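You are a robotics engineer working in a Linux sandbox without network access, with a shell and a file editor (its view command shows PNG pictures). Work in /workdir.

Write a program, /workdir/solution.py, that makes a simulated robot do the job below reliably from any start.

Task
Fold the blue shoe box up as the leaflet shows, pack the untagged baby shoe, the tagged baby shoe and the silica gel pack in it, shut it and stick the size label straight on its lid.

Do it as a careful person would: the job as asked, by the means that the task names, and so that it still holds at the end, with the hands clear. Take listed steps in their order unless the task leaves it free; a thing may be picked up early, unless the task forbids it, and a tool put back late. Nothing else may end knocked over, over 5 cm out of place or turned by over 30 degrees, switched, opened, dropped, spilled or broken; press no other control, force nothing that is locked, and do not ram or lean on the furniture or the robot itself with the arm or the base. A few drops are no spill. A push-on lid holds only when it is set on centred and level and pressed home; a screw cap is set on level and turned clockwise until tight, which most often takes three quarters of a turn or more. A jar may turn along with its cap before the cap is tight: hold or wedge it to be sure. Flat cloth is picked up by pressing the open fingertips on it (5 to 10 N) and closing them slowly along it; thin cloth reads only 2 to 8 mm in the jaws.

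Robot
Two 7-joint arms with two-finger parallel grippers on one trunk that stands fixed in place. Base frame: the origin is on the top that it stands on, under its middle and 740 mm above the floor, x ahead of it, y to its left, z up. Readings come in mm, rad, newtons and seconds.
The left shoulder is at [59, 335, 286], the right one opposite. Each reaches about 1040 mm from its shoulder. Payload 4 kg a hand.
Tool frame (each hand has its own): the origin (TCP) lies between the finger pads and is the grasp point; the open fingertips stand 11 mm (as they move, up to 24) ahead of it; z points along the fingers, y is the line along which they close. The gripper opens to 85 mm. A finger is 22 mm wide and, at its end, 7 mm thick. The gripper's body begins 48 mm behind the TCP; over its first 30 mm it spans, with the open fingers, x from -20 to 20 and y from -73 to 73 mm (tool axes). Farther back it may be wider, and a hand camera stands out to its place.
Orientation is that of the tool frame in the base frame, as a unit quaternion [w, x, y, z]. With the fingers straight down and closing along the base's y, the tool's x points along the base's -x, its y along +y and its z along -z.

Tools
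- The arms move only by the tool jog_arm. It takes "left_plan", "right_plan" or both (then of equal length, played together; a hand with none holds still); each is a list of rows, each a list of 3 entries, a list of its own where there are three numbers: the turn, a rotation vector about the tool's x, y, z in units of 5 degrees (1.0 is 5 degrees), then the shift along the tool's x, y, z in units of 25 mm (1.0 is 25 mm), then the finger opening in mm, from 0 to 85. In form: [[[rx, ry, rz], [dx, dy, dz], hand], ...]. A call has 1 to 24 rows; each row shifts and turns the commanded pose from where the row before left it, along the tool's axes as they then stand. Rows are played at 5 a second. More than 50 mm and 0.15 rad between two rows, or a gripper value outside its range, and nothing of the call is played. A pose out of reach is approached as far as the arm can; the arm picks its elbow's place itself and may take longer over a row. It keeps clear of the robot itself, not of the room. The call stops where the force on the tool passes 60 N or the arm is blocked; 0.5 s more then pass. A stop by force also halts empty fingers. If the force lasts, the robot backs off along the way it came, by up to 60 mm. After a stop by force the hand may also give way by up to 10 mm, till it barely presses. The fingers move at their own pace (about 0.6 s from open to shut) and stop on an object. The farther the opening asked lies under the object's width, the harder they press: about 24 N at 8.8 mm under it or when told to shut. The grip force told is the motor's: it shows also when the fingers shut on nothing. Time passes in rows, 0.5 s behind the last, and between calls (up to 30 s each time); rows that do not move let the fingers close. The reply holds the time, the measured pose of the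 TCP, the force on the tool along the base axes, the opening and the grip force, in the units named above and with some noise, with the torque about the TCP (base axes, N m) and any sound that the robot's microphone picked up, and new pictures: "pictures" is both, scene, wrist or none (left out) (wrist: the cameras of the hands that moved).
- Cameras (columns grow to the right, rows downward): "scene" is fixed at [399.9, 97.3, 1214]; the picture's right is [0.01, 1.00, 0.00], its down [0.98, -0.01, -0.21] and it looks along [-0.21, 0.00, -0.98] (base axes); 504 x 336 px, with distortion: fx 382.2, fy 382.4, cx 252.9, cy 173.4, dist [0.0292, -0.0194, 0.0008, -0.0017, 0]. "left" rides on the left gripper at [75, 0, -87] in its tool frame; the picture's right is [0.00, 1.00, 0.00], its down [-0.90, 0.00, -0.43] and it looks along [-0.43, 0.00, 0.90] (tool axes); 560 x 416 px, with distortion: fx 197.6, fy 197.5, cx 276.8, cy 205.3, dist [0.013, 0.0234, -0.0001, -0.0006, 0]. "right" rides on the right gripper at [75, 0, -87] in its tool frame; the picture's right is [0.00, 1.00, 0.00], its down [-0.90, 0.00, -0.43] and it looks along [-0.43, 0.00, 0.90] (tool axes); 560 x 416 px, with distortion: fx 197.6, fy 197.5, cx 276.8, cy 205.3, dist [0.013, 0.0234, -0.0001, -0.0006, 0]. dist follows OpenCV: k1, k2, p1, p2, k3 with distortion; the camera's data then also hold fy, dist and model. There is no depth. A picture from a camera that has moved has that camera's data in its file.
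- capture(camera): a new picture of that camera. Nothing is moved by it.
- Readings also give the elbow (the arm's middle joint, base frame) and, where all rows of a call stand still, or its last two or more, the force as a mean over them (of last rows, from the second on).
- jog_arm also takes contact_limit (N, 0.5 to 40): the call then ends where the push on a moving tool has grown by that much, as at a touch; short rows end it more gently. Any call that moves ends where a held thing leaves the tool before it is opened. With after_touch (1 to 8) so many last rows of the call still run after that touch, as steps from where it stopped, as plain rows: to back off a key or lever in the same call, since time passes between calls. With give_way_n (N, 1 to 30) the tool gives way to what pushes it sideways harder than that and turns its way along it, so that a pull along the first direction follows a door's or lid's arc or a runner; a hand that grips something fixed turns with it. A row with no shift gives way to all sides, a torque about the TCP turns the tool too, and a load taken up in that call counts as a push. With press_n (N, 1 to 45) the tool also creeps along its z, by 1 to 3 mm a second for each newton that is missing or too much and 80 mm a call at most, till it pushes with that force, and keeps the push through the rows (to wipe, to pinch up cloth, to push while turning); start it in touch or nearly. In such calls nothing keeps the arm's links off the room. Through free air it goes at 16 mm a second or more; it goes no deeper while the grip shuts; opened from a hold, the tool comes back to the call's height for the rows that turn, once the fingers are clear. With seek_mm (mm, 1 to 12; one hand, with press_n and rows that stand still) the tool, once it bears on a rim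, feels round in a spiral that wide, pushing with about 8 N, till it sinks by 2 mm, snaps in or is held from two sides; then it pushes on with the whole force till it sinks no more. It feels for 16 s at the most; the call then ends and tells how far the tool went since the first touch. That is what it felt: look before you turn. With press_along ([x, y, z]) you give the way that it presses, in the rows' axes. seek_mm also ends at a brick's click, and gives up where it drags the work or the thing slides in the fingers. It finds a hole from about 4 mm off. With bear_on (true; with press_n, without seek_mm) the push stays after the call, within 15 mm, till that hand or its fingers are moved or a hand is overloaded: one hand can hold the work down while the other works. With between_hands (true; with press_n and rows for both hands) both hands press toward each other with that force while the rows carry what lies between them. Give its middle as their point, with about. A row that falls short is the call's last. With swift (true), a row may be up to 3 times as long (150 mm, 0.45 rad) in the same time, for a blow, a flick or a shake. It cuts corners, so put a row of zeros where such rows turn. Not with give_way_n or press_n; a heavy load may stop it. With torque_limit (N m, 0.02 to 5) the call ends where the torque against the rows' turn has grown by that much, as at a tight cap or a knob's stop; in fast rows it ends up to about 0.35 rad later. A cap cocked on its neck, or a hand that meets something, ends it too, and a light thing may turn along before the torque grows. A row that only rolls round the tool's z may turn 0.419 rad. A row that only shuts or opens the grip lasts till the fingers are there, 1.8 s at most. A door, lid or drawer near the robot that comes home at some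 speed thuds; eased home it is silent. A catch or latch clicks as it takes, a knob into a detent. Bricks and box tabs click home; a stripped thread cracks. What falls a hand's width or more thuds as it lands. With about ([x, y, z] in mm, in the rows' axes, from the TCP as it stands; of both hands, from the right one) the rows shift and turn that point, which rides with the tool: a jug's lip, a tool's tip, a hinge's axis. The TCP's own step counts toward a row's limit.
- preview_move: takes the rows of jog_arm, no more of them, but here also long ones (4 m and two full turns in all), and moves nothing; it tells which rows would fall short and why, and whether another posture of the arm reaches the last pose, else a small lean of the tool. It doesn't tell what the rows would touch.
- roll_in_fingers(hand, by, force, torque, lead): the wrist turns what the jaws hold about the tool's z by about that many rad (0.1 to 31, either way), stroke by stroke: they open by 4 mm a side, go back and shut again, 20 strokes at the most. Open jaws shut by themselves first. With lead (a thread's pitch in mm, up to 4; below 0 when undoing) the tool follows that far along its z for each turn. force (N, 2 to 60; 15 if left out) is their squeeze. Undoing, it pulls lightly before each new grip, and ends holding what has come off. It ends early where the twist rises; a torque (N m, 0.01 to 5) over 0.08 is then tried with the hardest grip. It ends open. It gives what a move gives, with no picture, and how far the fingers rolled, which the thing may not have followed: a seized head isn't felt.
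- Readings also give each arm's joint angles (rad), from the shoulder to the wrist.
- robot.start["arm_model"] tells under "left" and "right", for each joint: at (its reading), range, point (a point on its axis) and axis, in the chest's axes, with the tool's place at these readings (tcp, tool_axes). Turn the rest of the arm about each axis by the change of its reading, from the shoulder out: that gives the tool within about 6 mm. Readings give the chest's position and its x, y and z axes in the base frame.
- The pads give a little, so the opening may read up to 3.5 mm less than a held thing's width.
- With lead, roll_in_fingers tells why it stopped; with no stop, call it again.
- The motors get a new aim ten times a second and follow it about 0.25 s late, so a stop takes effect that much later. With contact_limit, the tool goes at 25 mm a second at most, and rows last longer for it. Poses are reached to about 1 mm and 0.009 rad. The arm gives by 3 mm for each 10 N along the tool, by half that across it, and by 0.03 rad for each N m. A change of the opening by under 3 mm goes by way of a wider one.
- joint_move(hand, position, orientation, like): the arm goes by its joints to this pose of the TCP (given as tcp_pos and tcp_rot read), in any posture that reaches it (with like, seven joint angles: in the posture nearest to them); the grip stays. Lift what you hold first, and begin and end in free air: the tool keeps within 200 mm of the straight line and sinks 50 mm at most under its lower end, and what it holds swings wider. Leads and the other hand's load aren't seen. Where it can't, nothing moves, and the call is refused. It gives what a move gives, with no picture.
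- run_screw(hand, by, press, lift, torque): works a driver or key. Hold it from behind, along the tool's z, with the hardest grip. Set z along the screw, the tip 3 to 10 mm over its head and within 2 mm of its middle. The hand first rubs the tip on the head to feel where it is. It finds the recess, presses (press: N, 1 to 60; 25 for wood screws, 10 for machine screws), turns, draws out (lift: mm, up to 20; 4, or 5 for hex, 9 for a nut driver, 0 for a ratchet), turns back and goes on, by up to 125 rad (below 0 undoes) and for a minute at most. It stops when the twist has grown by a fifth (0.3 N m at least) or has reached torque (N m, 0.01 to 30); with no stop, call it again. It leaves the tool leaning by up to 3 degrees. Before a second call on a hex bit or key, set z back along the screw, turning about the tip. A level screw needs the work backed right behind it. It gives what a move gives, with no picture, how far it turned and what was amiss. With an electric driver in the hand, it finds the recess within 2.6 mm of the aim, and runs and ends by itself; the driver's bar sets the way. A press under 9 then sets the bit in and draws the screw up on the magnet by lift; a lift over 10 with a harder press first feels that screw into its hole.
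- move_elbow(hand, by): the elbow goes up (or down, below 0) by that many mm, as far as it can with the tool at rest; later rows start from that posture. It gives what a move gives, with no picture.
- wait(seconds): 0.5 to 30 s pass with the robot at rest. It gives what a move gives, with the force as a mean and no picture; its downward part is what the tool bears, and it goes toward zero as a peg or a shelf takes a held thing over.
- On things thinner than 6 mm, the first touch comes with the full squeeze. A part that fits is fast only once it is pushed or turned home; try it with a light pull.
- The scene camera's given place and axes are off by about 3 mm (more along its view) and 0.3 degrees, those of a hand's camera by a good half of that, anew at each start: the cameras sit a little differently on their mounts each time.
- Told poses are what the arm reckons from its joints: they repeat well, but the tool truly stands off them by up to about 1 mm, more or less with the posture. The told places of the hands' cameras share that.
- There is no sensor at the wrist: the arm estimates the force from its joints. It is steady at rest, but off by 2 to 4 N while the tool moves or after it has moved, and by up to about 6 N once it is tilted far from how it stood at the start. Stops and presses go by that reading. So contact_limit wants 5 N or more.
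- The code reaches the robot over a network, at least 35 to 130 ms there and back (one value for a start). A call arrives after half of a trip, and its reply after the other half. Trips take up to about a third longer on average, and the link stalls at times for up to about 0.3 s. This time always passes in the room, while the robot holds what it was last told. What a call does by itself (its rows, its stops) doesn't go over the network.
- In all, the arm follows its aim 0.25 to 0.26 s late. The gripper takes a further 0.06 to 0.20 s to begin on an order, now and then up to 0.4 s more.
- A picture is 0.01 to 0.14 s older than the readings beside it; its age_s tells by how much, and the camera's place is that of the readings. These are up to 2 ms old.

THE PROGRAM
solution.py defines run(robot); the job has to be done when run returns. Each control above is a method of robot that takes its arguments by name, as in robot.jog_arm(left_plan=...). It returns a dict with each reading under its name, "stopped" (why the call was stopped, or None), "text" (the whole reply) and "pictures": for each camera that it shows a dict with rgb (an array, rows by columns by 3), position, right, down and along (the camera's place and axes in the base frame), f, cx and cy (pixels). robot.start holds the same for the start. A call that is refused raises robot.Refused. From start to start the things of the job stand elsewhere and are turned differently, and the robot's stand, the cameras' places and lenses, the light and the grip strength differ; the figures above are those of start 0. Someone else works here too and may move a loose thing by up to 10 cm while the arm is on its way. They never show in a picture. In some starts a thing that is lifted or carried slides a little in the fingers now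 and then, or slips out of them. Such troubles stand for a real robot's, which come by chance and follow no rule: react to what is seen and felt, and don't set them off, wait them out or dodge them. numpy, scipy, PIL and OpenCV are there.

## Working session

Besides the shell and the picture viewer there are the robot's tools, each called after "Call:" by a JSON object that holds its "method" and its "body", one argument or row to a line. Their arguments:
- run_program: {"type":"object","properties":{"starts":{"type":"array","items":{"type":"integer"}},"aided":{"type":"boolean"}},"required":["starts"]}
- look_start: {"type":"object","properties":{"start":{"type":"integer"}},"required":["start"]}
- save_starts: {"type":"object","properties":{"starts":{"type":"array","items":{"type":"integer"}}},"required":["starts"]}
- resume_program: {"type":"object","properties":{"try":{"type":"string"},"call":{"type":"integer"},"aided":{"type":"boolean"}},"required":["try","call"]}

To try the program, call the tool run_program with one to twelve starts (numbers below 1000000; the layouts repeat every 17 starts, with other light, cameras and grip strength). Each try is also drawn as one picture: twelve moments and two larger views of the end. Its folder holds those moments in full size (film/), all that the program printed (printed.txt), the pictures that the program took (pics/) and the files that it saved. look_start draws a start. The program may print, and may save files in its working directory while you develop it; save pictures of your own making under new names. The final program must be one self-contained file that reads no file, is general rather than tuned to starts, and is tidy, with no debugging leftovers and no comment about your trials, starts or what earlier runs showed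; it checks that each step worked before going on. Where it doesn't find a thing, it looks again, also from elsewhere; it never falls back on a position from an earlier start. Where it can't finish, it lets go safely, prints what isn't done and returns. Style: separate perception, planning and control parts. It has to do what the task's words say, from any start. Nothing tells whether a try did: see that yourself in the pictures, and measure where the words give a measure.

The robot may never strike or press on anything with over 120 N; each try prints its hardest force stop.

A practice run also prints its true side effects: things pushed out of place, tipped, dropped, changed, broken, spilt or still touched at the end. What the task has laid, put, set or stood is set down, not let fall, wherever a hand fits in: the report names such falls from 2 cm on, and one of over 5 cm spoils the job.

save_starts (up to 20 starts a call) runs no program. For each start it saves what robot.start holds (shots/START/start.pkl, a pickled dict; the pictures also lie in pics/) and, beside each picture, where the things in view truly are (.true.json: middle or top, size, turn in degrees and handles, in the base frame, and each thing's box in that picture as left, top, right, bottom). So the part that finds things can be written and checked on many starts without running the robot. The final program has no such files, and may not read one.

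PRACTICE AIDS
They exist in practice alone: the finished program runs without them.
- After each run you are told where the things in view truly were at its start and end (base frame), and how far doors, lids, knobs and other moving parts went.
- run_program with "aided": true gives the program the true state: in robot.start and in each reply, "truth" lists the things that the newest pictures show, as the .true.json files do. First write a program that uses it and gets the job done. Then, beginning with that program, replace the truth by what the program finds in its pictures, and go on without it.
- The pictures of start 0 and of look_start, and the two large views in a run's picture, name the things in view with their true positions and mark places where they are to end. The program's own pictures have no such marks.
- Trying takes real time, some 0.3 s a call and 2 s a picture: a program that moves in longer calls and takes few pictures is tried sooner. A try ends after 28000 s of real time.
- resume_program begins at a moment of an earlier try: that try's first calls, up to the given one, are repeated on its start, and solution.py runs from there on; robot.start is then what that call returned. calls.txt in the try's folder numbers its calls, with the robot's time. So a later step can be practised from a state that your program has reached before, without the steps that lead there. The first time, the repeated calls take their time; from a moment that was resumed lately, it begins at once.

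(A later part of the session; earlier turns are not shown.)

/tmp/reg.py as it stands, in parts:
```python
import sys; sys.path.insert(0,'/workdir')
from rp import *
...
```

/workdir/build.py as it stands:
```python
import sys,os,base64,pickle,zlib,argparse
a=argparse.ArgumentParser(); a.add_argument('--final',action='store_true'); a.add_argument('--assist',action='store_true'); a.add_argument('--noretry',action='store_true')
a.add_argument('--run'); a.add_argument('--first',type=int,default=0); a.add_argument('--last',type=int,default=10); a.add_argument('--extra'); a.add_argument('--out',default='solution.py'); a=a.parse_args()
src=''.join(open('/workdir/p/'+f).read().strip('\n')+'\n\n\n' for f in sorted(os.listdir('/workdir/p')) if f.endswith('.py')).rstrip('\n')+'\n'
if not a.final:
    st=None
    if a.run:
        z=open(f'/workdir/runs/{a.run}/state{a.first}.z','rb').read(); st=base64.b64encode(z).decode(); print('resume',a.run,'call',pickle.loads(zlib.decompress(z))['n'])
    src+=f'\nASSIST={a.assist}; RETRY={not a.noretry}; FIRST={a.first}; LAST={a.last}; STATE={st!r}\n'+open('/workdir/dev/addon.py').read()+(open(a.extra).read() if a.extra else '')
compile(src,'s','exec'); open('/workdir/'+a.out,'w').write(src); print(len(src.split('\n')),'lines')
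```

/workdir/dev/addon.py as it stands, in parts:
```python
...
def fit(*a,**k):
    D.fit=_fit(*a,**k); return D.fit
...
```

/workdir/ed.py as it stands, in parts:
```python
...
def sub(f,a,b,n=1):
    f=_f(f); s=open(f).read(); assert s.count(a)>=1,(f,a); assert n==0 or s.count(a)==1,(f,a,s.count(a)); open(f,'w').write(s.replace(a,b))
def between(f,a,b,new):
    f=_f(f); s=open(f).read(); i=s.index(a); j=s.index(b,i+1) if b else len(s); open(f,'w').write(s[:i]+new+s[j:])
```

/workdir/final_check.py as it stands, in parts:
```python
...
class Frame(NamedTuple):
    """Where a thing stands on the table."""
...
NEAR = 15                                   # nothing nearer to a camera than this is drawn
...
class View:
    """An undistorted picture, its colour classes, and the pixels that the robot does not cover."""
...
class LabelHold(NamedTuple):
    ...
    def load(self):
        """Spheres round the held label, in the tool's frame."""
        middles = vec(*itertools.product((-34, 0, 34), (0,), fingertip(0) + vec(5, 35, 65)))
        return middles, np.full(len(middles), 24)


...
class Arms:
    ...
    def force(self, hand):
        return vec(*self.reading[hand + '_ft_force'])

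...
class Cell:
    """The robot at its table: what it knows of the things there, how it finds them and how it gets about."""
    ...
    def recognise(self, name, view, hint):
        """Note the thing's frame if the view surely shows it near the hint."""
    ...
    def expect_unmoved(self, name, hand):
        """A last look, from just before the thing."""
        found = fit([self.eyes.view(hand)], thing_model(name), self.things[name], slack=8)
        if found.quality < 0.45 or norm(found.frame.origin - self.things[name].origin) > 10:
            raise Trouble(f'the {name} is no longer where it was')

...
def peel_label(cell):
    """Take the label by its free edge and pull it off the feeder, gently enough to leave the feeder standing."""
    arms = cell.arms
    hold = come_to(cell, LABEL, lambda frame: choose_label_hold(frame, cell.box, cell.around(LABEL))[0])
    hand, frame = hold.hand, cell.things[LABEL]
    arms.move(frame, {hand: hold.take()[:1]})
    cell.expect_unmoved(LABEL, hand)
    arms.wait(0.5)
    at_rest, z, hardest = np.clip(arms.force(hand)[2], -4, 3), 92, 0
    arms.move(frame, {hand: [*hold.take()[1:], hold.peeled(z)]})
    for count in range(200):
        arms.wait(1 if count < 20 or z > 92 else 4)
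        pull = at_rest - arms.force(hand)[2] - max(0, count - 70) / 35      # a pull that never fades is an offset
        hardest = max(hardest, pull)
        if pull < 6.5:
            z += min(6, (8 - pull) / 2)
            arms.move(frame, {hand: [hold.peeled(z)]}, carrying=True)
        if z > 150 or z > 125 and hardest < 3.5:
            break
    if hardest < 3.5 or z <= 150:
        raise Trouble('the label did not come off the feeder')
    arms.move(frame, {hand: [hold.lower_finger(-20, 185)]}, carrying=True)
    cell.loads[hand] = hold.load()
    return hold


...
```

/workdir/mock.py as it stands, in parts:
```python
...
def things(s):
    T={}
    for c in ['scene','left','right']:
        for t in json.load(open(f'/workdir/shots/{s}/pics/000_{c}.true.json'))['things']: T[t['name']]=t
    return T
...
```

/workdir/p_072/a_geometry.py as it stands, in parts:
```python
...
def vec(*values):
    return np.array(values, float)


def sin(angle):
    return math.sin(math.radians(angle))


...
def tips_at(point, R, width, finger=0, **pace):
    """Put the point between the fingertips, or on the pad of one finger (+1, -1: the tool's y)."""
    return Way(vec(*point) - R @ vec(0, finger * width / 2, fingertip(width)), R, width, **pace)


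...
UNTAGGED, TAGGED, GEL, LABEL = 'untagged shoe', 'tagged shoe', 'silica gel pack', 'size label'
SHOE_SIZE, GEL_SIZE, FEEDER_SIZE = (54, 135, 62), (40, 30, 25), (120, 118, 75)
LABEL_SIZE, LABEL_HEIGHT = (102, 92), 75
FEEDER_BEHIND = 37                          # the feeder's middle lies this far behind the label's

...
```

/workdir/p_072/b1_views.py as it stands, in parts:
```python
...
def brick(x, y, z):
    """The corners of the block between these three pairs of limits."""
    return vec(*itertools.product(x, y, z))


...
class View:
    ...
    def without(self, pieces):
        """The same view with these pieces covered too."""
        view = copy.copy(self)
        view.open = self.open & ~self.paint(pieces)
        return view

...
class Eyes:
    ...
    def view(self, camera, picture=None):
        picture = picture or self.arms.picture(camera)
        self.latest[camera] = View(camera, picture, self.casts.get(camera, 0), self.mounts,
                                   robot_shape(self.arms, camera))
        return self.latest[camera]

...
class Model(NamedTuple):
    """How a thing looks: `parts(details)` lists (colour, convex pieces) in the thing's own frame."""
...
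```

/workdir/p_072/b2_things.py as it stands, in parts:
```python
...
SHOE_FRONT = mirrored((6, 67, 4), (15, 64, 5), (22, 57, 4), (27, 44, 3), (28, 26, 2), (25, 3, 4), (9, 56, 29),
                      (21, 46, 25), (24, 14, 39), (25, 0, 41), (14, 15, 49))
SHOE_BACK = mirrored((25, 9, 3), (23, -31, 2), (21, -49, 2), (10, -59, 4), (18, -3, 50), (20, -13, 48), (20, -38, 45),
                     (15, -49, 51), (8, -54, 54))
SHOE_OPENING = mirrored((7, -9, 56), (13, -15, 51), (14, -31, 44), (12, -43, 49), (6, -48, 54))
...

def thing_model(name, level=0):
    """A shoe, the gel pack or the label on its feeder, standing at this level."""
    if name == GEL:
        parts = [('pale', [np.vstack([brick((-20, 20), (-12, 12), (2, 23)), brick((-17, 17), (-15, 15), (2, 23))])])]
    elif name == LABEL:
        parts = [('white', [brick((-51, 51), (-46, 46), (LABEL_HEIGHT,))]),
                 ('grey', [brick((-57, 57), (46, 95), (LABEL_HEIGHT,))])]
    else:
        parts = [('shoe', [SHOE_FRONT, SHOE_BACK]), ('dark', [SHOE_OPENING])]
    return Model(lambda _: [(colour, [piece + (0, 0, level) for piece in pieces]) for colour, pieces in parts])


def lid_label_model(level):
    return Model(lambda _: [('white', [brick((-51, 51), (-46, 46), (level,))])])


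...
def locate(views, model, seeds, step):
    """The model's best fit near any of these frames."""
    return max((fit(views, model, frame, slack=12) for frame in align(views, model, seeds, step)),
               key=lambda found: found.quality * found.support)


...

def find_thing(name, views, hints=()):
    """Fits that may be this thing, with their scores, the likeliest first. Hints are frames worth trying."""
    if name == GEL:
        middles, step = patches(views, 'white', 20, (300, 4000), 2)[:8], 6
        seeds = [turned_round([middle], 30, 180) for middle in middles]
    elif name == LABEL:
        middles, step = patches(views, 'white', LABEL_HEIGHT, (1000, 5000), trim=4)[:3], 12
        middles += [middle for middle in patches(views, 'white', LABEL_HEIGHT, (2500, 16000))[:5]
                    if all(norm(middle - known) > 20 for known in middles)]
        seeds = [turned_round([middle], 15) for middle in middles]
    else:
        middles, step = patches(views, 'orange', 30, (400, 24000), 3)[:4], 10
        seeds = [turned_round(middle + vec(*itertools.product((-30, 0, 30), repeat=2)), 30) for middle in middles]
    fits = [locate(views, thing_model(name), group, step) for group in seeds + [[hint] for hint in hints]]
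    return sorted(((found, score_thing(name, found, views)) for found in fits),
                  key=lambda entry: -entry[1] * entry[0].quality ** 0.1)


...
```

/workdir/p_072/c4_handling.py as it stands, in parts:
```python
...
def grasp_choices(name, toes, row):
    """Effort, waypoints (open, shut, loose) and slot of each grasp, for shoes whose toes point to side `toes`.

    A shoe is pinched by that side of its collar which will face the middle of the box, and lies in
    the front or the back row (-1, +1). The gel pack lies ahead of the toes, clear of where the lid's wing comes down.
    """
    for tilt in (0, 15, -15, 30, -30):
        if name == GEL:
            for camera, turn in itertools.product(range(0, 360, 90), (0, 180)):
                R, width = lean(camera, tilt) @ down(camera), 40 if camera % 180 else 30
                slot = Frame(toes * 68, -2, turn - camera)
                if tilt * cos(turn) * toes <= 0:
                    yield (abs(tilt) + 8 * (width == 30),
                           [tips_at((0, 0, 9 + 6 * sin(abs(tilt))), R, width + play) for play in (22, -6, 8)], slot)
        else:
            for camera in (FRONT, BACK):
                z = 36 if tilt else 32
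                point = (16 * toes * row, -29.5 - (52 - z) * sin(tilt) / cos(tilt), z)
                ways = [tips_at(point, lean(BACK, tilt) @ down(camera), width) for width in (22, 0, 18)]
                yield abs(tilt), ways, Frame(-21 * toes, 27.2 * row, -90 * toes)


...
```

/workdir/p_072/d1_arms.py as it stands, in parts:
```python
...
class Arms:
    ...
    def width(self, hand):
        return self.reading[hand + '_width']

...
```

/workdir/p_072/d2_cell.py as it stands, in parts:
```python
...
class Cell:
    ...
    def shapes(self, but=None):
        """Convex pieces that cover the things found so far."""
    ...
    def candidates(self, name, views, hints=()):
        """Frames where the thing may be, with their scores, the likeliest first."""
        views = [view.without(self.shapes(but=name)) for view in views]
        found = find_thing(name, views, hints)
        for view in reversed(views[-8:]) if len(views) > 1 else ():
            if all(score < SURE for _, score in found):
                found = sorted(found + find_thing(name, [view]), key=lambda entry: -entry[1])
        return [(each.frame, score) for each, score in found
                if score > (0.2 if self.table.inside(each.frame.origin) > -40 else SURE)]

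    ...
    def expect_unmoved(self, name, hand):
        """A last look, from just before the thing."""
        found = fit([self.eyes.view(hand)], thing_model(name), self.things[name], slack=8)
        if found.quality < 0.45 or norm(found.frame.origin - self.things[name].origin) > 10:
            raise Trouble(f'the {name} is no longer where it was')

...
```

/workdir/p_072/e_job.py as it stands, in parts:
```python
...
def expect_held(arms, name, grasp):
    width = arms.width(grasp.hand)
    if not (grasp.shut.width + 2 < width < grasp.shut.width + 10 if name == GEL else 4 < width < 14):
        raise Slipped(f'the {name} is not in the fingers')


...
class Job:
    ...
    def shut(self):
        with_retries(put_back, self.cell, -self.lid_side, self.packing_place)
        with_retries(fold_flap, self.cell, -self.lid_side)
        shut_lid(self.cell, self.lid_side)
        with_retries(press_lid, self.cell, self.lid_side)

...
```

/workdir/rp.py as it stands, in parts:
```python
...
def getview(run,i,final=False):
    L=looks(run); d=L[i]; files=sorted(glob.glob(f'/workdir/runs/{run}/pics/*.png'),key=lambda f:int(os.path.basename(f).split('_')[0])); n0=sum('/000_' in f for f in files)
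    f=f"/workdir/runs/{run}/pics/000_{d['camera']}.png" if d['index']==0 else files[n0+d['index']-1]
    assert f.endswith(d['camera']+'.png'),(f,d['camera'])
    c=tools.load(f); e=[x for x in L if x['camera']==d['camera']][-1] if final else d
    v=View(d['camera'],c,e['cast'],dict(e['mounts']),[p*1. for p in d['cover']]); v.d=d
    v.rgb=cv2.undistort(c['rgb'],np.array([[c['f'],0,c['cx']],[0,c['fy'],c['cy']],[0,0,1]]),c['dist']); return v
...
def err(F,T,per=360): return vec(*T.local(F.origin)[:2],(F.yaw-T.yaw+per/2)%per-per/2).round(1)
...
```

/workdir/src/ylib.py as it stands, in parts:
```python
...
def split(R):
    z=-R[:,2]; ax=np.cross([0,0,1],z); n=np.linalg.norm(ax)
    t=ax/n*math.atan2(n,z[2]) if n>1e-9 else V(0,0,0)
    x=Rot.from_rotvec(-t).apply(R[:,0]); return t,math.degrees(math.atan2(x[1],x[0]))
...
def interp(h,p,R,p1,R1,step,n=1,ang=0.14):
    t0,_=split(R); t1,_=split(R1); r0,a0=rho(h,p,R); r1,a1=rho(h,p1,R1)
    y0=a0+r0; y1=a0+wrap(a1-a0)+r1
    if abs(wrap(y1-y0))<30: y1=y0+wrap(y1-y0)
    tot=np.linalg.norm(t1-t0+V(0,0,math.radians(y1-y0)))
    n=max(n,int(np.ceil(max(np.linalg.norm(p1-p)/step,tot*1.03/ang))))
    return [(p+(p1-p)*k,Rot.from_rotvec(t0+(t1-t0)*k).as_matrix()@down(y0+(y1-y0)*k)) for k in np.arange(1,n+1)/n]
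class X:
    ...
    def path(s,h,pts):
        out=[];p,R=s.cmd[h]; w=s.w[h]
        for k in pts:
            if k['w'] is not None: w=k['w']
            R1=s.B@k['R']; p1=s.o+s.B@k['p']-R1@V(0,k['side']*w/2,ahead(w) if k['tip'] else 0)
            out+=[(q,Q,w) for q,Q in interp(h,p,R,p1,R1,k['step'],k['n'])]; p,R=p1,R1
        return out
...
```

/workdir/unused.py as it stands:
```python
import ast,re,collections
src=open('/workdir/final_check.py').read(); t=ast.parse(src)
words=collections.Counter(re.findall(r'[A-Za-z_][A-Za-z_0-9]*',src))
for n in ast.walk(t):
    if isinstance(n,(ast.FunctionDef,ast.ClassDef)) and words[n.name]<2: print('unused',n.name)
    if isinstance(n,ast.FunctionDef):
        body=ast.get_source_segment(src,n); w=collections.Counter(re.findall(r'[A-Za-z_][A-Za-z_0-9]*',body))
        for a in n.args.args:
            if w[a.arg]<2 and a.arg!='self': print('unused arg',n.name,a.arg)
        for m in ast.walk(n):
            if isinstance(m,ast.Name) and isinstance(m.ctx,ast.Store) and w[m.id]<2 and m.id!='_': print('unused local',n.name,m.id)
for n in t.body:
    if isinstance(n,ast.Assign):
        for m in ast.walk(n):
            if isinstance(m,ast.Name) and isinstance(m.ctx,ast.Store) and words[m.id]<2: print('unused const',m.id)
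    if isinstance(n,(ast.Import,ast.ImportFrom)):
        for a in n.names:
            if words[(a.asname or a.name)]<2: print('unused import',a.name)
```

```bash
cd /workdir; cat > /tmp/e73.py <<'E'
import sys; sys.path.insert(0,'/workdir')
from ed import *
sub('a_',"LABEL_SIZE, LABEL_HEIGHT = (102, 92), 75\n","GEL_STANCES = (GEL_SIZE, (40, 25, 30), (30, 25, 40))        # flat, on its side, on its end\nLABEL_SIZE, LABEL_HEIGHT = (102, 92), 75\n")
between('b2','def thing_model(name','def lid_label_model','''def thing_models(name):
    """A shoe, the label on its feeder, or the gel pack in each stance; the usual one comes first."""
    if name == GEL:
        looks = [[('pale', [np.vstack([brick((-x, x), (3 - y, y - 3), (2, z - 2)),
                                       brick((3 - x, x - 3), (-y, y), (2, z - 2))])])]
                 for x, y, z in vec(*GEL_STANCES) * (0.5, 0.5, 1)]
    elif name == LABEL:
        looks = [[('white', [brick((-51, 51), (-46, 46), (LABEL_HEIGHT,))]),
                  ('grey', [brick((-57, 57), (46, 95), (LABEL_HEIGHT,))])]]
    else:
        looks = [[('shoe', [SHOE_FRONT, SHOE_BACK]), ('dark', [SHOE_OPENING])]]
    return [Model(lambda _, parts=parts: parts) for parts in looks]


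''')
sub('b2','def find_thing(name, views, hints=()):','def find_thing(name, models, views, hints=()):')
sub('b2',"    fits = [locate(views, thing_model(name), group, step) for group in seeds + [[hint] for hint in hints]]",
 "    fits = [locate(views, model, group, step) for model in models for group in seeds + [[hint] for hint in hints]]")
sub('d2','''        """Frames where the thing may be, with their scores, the likeliest first."""
        views = [view.without(self.shapes(but=name)) for view in views]
        found = find_thing(name, views, hints)
''','''        """Frames where the thing may be, with their scores, the likeliest first.

        A thing that was seen before may since have fallen into another stance.
        """
        views = [view.without(self.shapes(but=name)) for view in views]
        models = thing_models(name) if name in self.things else thing_models(name)[:1]
        found = find_thing(name, models, views, hints)
''')
sub('d2','find_thing(name, [view])','find_thing(name, models, [view])')
sub('d2',"        found = fit([self.eyes.view(hand)], thing_model(name), self.things[name], slack=8)\n",
"""        views = [self.eyes.view(hand)]
        found = max((fit(views, model, self.things[name], slack=8) for model in thing_models(name)),
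                    key=lambda each: each.quality)
""")
sub('c4',"""                    yield (abs(tilt) + 8 * (width == 30),
                           [tips_at((0, 0, 9 + 6 * sin(abs(tilt))), R, width + play) for play in (22, -6, 8)], slot)
""","""                    point, openings = (0, 0, 9 + 6 * sin(abs(tilt))), (width + 22, min(GEL_SIZE) - 6, width + 8)
                    yield abs(tilt) + 8 * (width == 30), [tips_at(point, R, opening) for opening in openings], slot
""")
sub('e_',"""    width = arms.width(grasp.hand)
    if not (grasp.shut.width + 2 < width < grasp.shut.width + 10 if name == GEL else 4 < width < 14):
""","""    if not grasp.shut.width + 4 < arms.width(grasp.hand) < grasp.loose.width - 4:
""")
E
cat ed.py; python /tmp/e73.py; diff -r p_072 p; grep -n "thing_model(\|find_thing(" dev/addon.py mtest.py mock.py /tmp/l2.py /tmp/reg.py; cat /tmp/l2.py | head -30
```

```text
import glob
def _f(f): return f if f.startswith('/') else '/workdir/'+f if '/' in f else glob.glob('/workdir/p/'+f+'*')[0]
def sub(f,a,b,n=1):
    f=_f(f); s=open(f).read(); assert s.count(a)>=1,(f,a); assert n==0 or s.count(a)==1,(f,a,s.count(a)); open(f,'w').write(s.replace(a,b))
def between(f,a,b,new):
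    f=_f(f); s=open(f).read(); i=s.index(a); j=s.index(b,i+1) if b else len(s); open(f,'w').write(s[:i]+new+s[j:])
diff -r p_072/a_geometry.py p/a_geometry.py
241a242
> GEL_STANCES = (GEL_SIZE, (40, 25, 30), (30, 25, 40))        # flat, on its side, on its end
diff -r p_072/b2_things.py p/b2_things.py
29,30c29,30
< def thing_model(name, level=0):
<     """A shoe, the gel pack or the label on its feeder, standing at this level."""
---
> def thing_models(name):
>     """A shoe, the label on its feeder, or the gel pack in each stance; the usual one comes first."""
32c32,34
<         parts = [('pale', [np.vstack([brick((-20, 20), (-12, 12), (2, 23)), brick((-17, 17), (-15, 15), (2, 23))])])]
---
>         looks = [[('pale', [np.vstack([brick((-x, x), (3 - y, y - 3), (2, z - 2)),
>                                        brick((3 - x, x - 3), (-y, y), (2, z - 2))])])]
>                  for x, y, z in vec(*GEL_STANCES) * (0.5, 0.5, 1)]
34,35c36,37
<         parts = [('white', [brick((-51, 51), (-46, 46), (LABEL_HEIGHT,))]),
<                  ('grey', [brick((-57, 57), (46, 95), (LABEL_HEIGHT,))])]
---
>         looks = [[('white', [brick((-51, 51), (-46, 46), (LABEL_HEIGHT,))]),
>                   ('grey', [brick((-57, 57), (46, 95), (LABEL_HEIGHT,))])]]
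37,38c39,40
<         parts = [('shoe', [SHOE_FRONT, SHOE_BACK]), ('dark', [SHOE_OPENING])]
<     return Model(lambda _: [(colour, [piece + (0, 0, level) for piece in pieces]) for colour, pieces in parts])
---
>         looks = [[('shoe', [SHOE_FRONT, SHOE_BACK]), ('dark', [SHOE_OPENING])]]
>     return [Model(lambda _, parts=parts: parts) for parts in looks]
95c97
< def find_thing(name, views, hints=()):
---
> def find_thing(name, models, views, hints=()):
108c110
<     fits = [locate(views, thing_model(name), group, step) for group in seeds + [[hint] for hint in hints]]
---
>     fits = [locate(views, model, group, step) for model in models for group in seeds + [[hint] for hint in hints]]
diff -r p_072/c4_handling.py p/c4_handling.py
74,75c74,75
<                     yield (abs(tilt) + 8 * (width == 30),
<                            [tips_at((0, 0, 9 + 6 * sin(abs(tilt))), R, width + play) for play in (22, -6, 8)], slot)
---
>                     point, openings = (0, 0, 9 + 6 * sin(abs(tilt))), (width + 22, min(GEL_SIZE) - 6, width + 8)
>                     yield abs(tilt) + 8 * (width == 30), [tips_at(point, R, opening) for opening in openings], slot
diff -r p_072/d2_cell.py p/d2_cell.py
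153c153,156
<         """Frames where the thing may be, with their scores, the likeliest first."""
---
>         """Frames where the thing may be, with their scores, the likeliest first.
> 
>         A thing that was seen before may since have fallen into another stance.
>         """
155c158,159
<         found = find_thing(name, views, hints)
---
>         models = thing_models(name) if name in self.things else thing_models(name)[:1]
>         found = find_thing(name, models, views, hints)
158c162
<                 found = sorted(found + find_thing(name, [view]), key=lambda entry: -entry[1])
---
>                 found = sorted(found + find_thing(name, models, [view]), key=lambda entry: -entry[1])
173c177,179
<         found = fit([self.eyes.view(hand)], thing_model(name), self.things[name], slack=8)
---
>         views = [self.eyes.view(hand)]
>         found = max((fit(views, model, self.things[name], slack=8) for model in thing_models(name)),
>                     key=lambda each: each.quality)
diff -r p_072/e_job.py p/e_job.py
296,297c296
<     width = arms.width(grasp.hand)
<     if not (grasp.shut.width + 2 < width < grasp.shut.width + 10 if name == GEL else 4 < width < 14):
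---
>     if not grasp.shut.width + 4 < arms.width(grasp.hand) < grasp.loose.width - 4:
/tmp/l2.py:15:        for f,s in find_thing(LABEL,W,[T]): print('  ',vec(*f.frame),'q%.2f n%d s%.2f'%(f.quality,f.support,s),'inside %.0f'%c.table.inside(f.frame.origin),[v.share(f.frame.place(top),'grey') for v in W])
import sys; sys.path.insert(0,'/workdir')
from rp import *
def cellfor(run,i):
    d=looks(run)[i]; c=Cell.__new__(Cell); c.box=Frame(*d['box']); c.things={k:Frame(*f) for k,f in d['things'].items()}; c.packed={}; c.loads={}; c.folds={}
    V=[getview(run,k) for k in range(11)]
    for v in V: v.mounts=dict(d['mounts'])
    E=Eyes(None); E.balance(V); c.table=TableMap(V,box_model({}).placed(c.box)[0][1]); return c,V,d
if __name__=='__main__':
  for run in ('070_start122','070_start123'):
    c,V,d=cellfor(run,14); T=TF(d['truth']['size label']); print(run,T)
    top=vec(*itertools.product(range(-45, 46, 15), (58, 70, 82), (LABEL_HEIGHT,)))
    for nm,W in (('all',V),('close',[getview(run,14)])):
        W=[v.without(c.shapes(but=LABEL)) for v in W]
        print(nm,'patches',patches(W,'white',75,(2500,16000)))
        for f,s in find_thing(LABEL,W,[T]): print('  ',vec(*f.frame),'q%.2f n%d s%.2f'%(f.quality,f.support,s),'inside %.0f'%c.table.inside(f.frame.origin),[v.share(f.frame.place(top),'grey') for v in W])
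    print(c.candidates(LABEL,V))
    print('close',c.candidates(LABEL,[getview(run,14)],[T]))
```

```bash
cd /workdir; python wrap.py; python build.py --final --out final_check.py; python unused.py; cat > /tmp/g2.py <<'E'
import sys; sys.path.insert(0,'/workdir'); sys.path.insert(0,'/tmp')
from l2 import *
import re
class T0:
    def inside(s,p): return 100
def mk(things):
    c=Cell.__new__(Cell); c.things=things; c.packed={}; c.loads={}; c.folds={}; c.table=T0(); return c
class Ey:
    def view(s,h): return s.v
c=mk({GEL:Frame(160,-324,-161)}); c.eyes=Ey()
for n in (245,247,249,251,255,258,260,262,265,275,277,279,282):
    v=View('left',tools.load(f'/workdir/runs/073_start144/pics/{n}_left.png'),0,{},[])
    if n in (255,265,282):
        c.eyes.v=v
        try: c.expect_unmoved(GEL,'left'); print(n,'unmoved')
        except Trouble as e: print(n,e)
    else: print(n,c.recognise(GEL,v,c.things[GEL]),vec(*c.things[GEL]).round(1))
for run in sorted(os.listdir('/workdir/runs')):
    if run.startswith(('069','070')):
        out=[]
        for l in open(f'/workdir/runs/{run}/log.txt'):
            m=re.match(r'  (SEE|NEAR)#(\d+) silica gel pack (\w)',l)
            if m:
                v=getview(run,int(m.group(2))); t=v.d['truth'].get('silica gel pack'); th={k:Frame(*f) for k,f in v.d['things'].items()}
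                if GEL not in th: continue
                c=mk(th); c.eyes=Ey(); c.eyes.v=v
                if m.group(1)=='SEE': ok=c.recognise(GEL,v,th[GEL]); out.append('%s/%s%s'%(m.group(3),ok,err(c.things[GEL],Frame(*t['centre'][:2],t['yaw']),180)))
                else:
                    try: c.expect_unmoved(GEL,'left'); out.append('ok')
                    except Trouble: out.append('MOVED')
        print(run[-3:],*out)
E
python /tmp/g2.py; python build.py; python mtest.py 8 | grep -v click | grep "==\|TROUBLE\|Error" | tail -8
```

```text
2835 lines
unused __add__
245 True [ 214.3 -255.   157.2]
247 True [ 213.5 -256.6  157.2]
249 True [ 213.7 -255.5  157. ]
251 True [ 214.5 -254.7  155.8]
255 unmoved
258 True [ 213.7 -256.2  157.5]
260 True [ 213.6 -255.7  157.3]
262 True [ 214.7 -254.5  156.1]
265 unmoved
275 True [ 216.9 -256.4  157.4]
277 True [ 217.  -255.6  156.7]
279 True [ 214.7 -254.9  156.3]
282 unmoved
102 T/True[-0.8  0.1 -0.3] ok
103 T/True[ 0.2  0.2 -0.4] ok
104 T/True[-1.2  0.8  0.3] ok
107 T/True[-0.4 -0.1  0.1] ok
110 T/True[ 0.1  1.3 -0.2] ok
111 T/True[-0.5  1.1 -0.1] ok
112 T/True[ 0.1 -0.6 -0.4] ok
113 T/True[ 1.3  1.3 -0.7] ok
114 T/True[-1.3 -1.1  0.5] ok
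115 T/True[-0.5  0.8 -0.2] ok
116 T/True[-0.1  0.1  1.5] ok
118 T/True[0.8 0.8 0.2] ok
119 T/True[ 2.   1.3 -0.2] ok
120 T/True[-0.3 -1.1  0.2] ok
121 T/True[-0.5 -0.2  0.1] ok
122
123
124 T/True[ 0.  -0.3  0.4] ok
125 T/True[ 0.6  1.1 -0.1] ok
126 T/True[ 0.2  0.6 -0.3] ok
127 T/True[-0.2 -0.1  0.1] ok
129 T/True[-0.8  0.6  0.6] ok
133 T/True[-0.7  1.1  0.5] ok
134 T/True[-1.4  0.1  0.8] ok
2983 lines
== 4 fold the second side wall call 78 t175
== 5 set the box ready for packing call 109 t246
== 6 pack the untagged shoe call 116 t260
== 7 pack the tagged shoe call 125 t277
== 8 pack the silica gel pack call 134 t294
== 9 shut the box call 143 t311
== 10 stick the label on call 167 t378
== END call 253 t500
```

```bash
cd /workdir; for d in runs/072* runs/073*; do echo -n "$(basename $d) waits $(grep -c wait $d/calls.txt) prev $(grep -c preview $d/calls.txt) joint $(grep -c joint_move $d/calls.txt); "; done; echo; grep -v "jog_arm$\|capture$\|wait$\|preview_move$" runs/073_start147/calls.txt | head; grep -i "stop" runs/070_start119/log.txt | grep -i "force" | cut -c1-250 | head -3; grep -B3 -A3 -i "passed 60\|over 60\|force on" runs/070_start119/log.txt | cut -c1-220 | head -20
```

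```text
072_start136 waits 35 prev 19 joint 1; 072_start137 waits 28 prev 19 joint 2; 072_start138 waits 40 prev 17 joint 1; 072_start139 waits 39 prev 17 joint 1; 072_start140 waits 84 prev 18 joint 1; 072_start141 waits 41 prev 19 joint 1; 072_start142 waits 37 prev 18 joint 1; 072_start143 waits 55 prev 17 joint 1; 072_start149 waits 39 prev 18 joint 1; 072_start150 waits 55 prev 17 joint 1; 072_start151 waits 30 prev 17 joint 1; 072_start152 waits 45 prev 18 joint 1; 073_start144 waits 1 prev 13 joint 0; 073_start145 waits 28 prev 17 joint 1; 073_start146 waits 34 prev 17 joint 1; 073_start147 waits 57 prev 19 joint 1; 073_start148 waits 32 prev 17 joint 1; 073_start154 waits 172 prev 19 joint 2; 073_start167 waits 60 prev 17 joint 1; 073_start31337 waits 116 prev 18 joint 1; 073_start424246 waits 44 prev 17 joint 1; 073_start500008 waits 23 prev 18 joint 2; 073_start777777 waits 43 prev 18 joint 2; 073_start90210 waits 32 prev 36 joint 3; 
262 536.1 s joint_move
   ! 119 ['stopped in row 9 (left hand): the force on the tool passed its limit at 60 N (the readings are from after the stop); the commanded pose is now the measured one']
 116 t250 press 2 l e[ 0.5  0.2 -3. ] F[-2.  1. -2.] w13.6 r-35
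 117 t253 press 9 l e[ 0.4 -0.7 17.2] F[ 1.  7. 55.] w10.5 r-36
 118 t254 press 2 l e[ 0.4 -0.4 -2.8] F[ 1. -1. -1.] w10.5 r-34
   ! 119 ['stopped in row 9 (left hand): the force on the tool passed its limit at 60 N (the readings are from after the stop); the commanded pose is now the measured one']
 120 t258 press 9 l e[0. 0. 0.] F[-2.  1.  6.] w9.9 r-36
 121 t259 press 2 l e[ 0.6 -0.5 -1.8] F[-1. -2. -1.] w9.5 r-35
 122 t260 steepen_back_wall 3 r e[ 1.  -1.8 12.6] F[-3.  4. 24.] w3.1 r102
```

```bash
cd /workdir; for s in 073_start154 073_start31337 072_start140 073_start167 072_start136; do echo $s; python - <<E
L=[l.split() for l in open('runs/$s/calls.txt')]
w=[i for i,l in enumerate(L) if l[3]=='wait'][1:]
out='';t=float(L[w[0]-1][1])
for l in L[w[0]:w[-1]+3]:
    out+={'wait':'.' if float(l[1])-t<2.5 else '_','jog_arm':'J'}.get(l[3],'?'); t=float(l[1])
print(out)
E
done; grep -n "def peeled" -A12 p/c4_handling.py
```

```text
073_start154
.J....................____________J.......J.....J.................................J.J........J..J....J...J.........J.J..J.J.J......J....J..J...J......J...J..........J....J......J.....J.......J.J.J.J.J.JJ
073_start31337
.J...................._______________________________________________________________________________J.J.J.J.J.J.J.J.J.J.J.J.J.J.J.JJ
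072_start140
.J...................._____________________________________________J.J.J.J.J.J.J.J.J.J.J.J.J.J.J.J.J.JJ
073_start167
.J....................____________J.J.J.J.J.J.J.J.J.J.J.J.J.J.J.J.J.J.J.J.J.J.J.J.J.J.JJ
072_start136
.J............J.J.J.J.J.J.J.J.J.J.J.J.J.J.J.J.J.J.J.J.J.JJ
267:    def peeled(self, z):
268-        return self.lower_finger(-LABEL_GRIP - 4 - min(12, (z - 92) * 0.6), z, step=4)
269-
270-    def over_lid(self, height=82):
271-        return self.lower_finger(-LABEL_GRIP - 12, LID_TOP + height)
272-
273-    def lay(self):
274-        """The label is swung down about its far edge."""
275-        return [self.lower_finger(FREE_LENGTH * cos(angle) - LABEL_SIZE[1], LID_TOP + FREE_LENGTH * sin(angle), step=4)
276-                for angle in (*range(100 - self.tilt, 12, -10), 9)]
277-
278-    def leave(self):
279-        return [self.lay()[-1].opened(6), *(self.lower_finger(out, LID_TOP + 9, 6, step=2) for out in (-3, 8, 20)),
```

```bash
cd /workdir; python - <<'E'
from ed import *
sub('e_',"    for count in range(200):\n","    for count in range(300):\n")
sub('e_',"        pull = at_rest - arms.force(hand)[2] - max(0, count - 70) / 35      # a pull that never fades is an offset\n",
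"        offset = np.interp(count, (70, 210), (0, 4))                # a pull that never fades is the reading's own\n        pull = at_rest - arms.force(hand)[2] - offset\n")
E
python wrap.py; python build.py; python mtest.py 3 | grep "==\|TROUBLE\|Error" | tail -3; python build.py --final; cp solution.py final_check.py; python unused.py; awk 'length>120' solution.py | wc -l; cp -r p p_074; cp solution.py sol_074.py; sed -n '/^def peel_label/,/^def come_to_dab/p' solution.py; grep -c "development" solution.py
```

```text
2984 lines
== 9 shut the box call 147 t330
== 10 stick the label on call 171 t397
== END call 257 t521
2836 lines
unused __add__
0
def peel_label(cell):
    """Take the label by its free edge and pull it off the feeder, gently enough to leave the feeder standing."""
    arms = cell.arms
    hold = come_to(cell, LABEL, lambda frame: choose_label_hold(frame, cell.box, cell.around(LABEL))[0])
    hand, frame = hold.hand, cell.things[LABEL]
    arms.move(frame, {hand: hold.take()[:1]})
    cell.expect_unmoved(LABEL, hand)
    arms.wait(0.5)
    at_rest, z, hardest = np.clip(arms.force(hand)[2], -4, 3), 92, 0
    arms.move(frame, {hand: [*hold.take()[1:], hold.peeled(z)]})
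    for count in range(300):
        arms.wait(1 if count < 20 or z > 92 else 4)
        offset = np.interp(count, (70, 210), (0, 4))                # a pull that never fades is the reading's own
        pull = at_rest - arms.force(hand)[2] - offset
        hardest = max(hardest, pull)
        if pull < 6.5:
            z += min(6, (8 - pull) / 2)
            arms.move(frame, {hand: [hold.peeled(z)]}, carrying=True)
        if z > 150 or z > 125 and hardest < 3.5:
            break
    if hardest < 3.5 or z <= 150:
        raise Trouble('the label did not come off the feeder')
    arms.move(frame, {hand: [hold.lower_finger(-20, 185)]}, carrying=True)
    cell.loads[hand] = hold.load()
    return hold


def come_to_dab(cell, hand, frame, choices, width, down_too):
0
```

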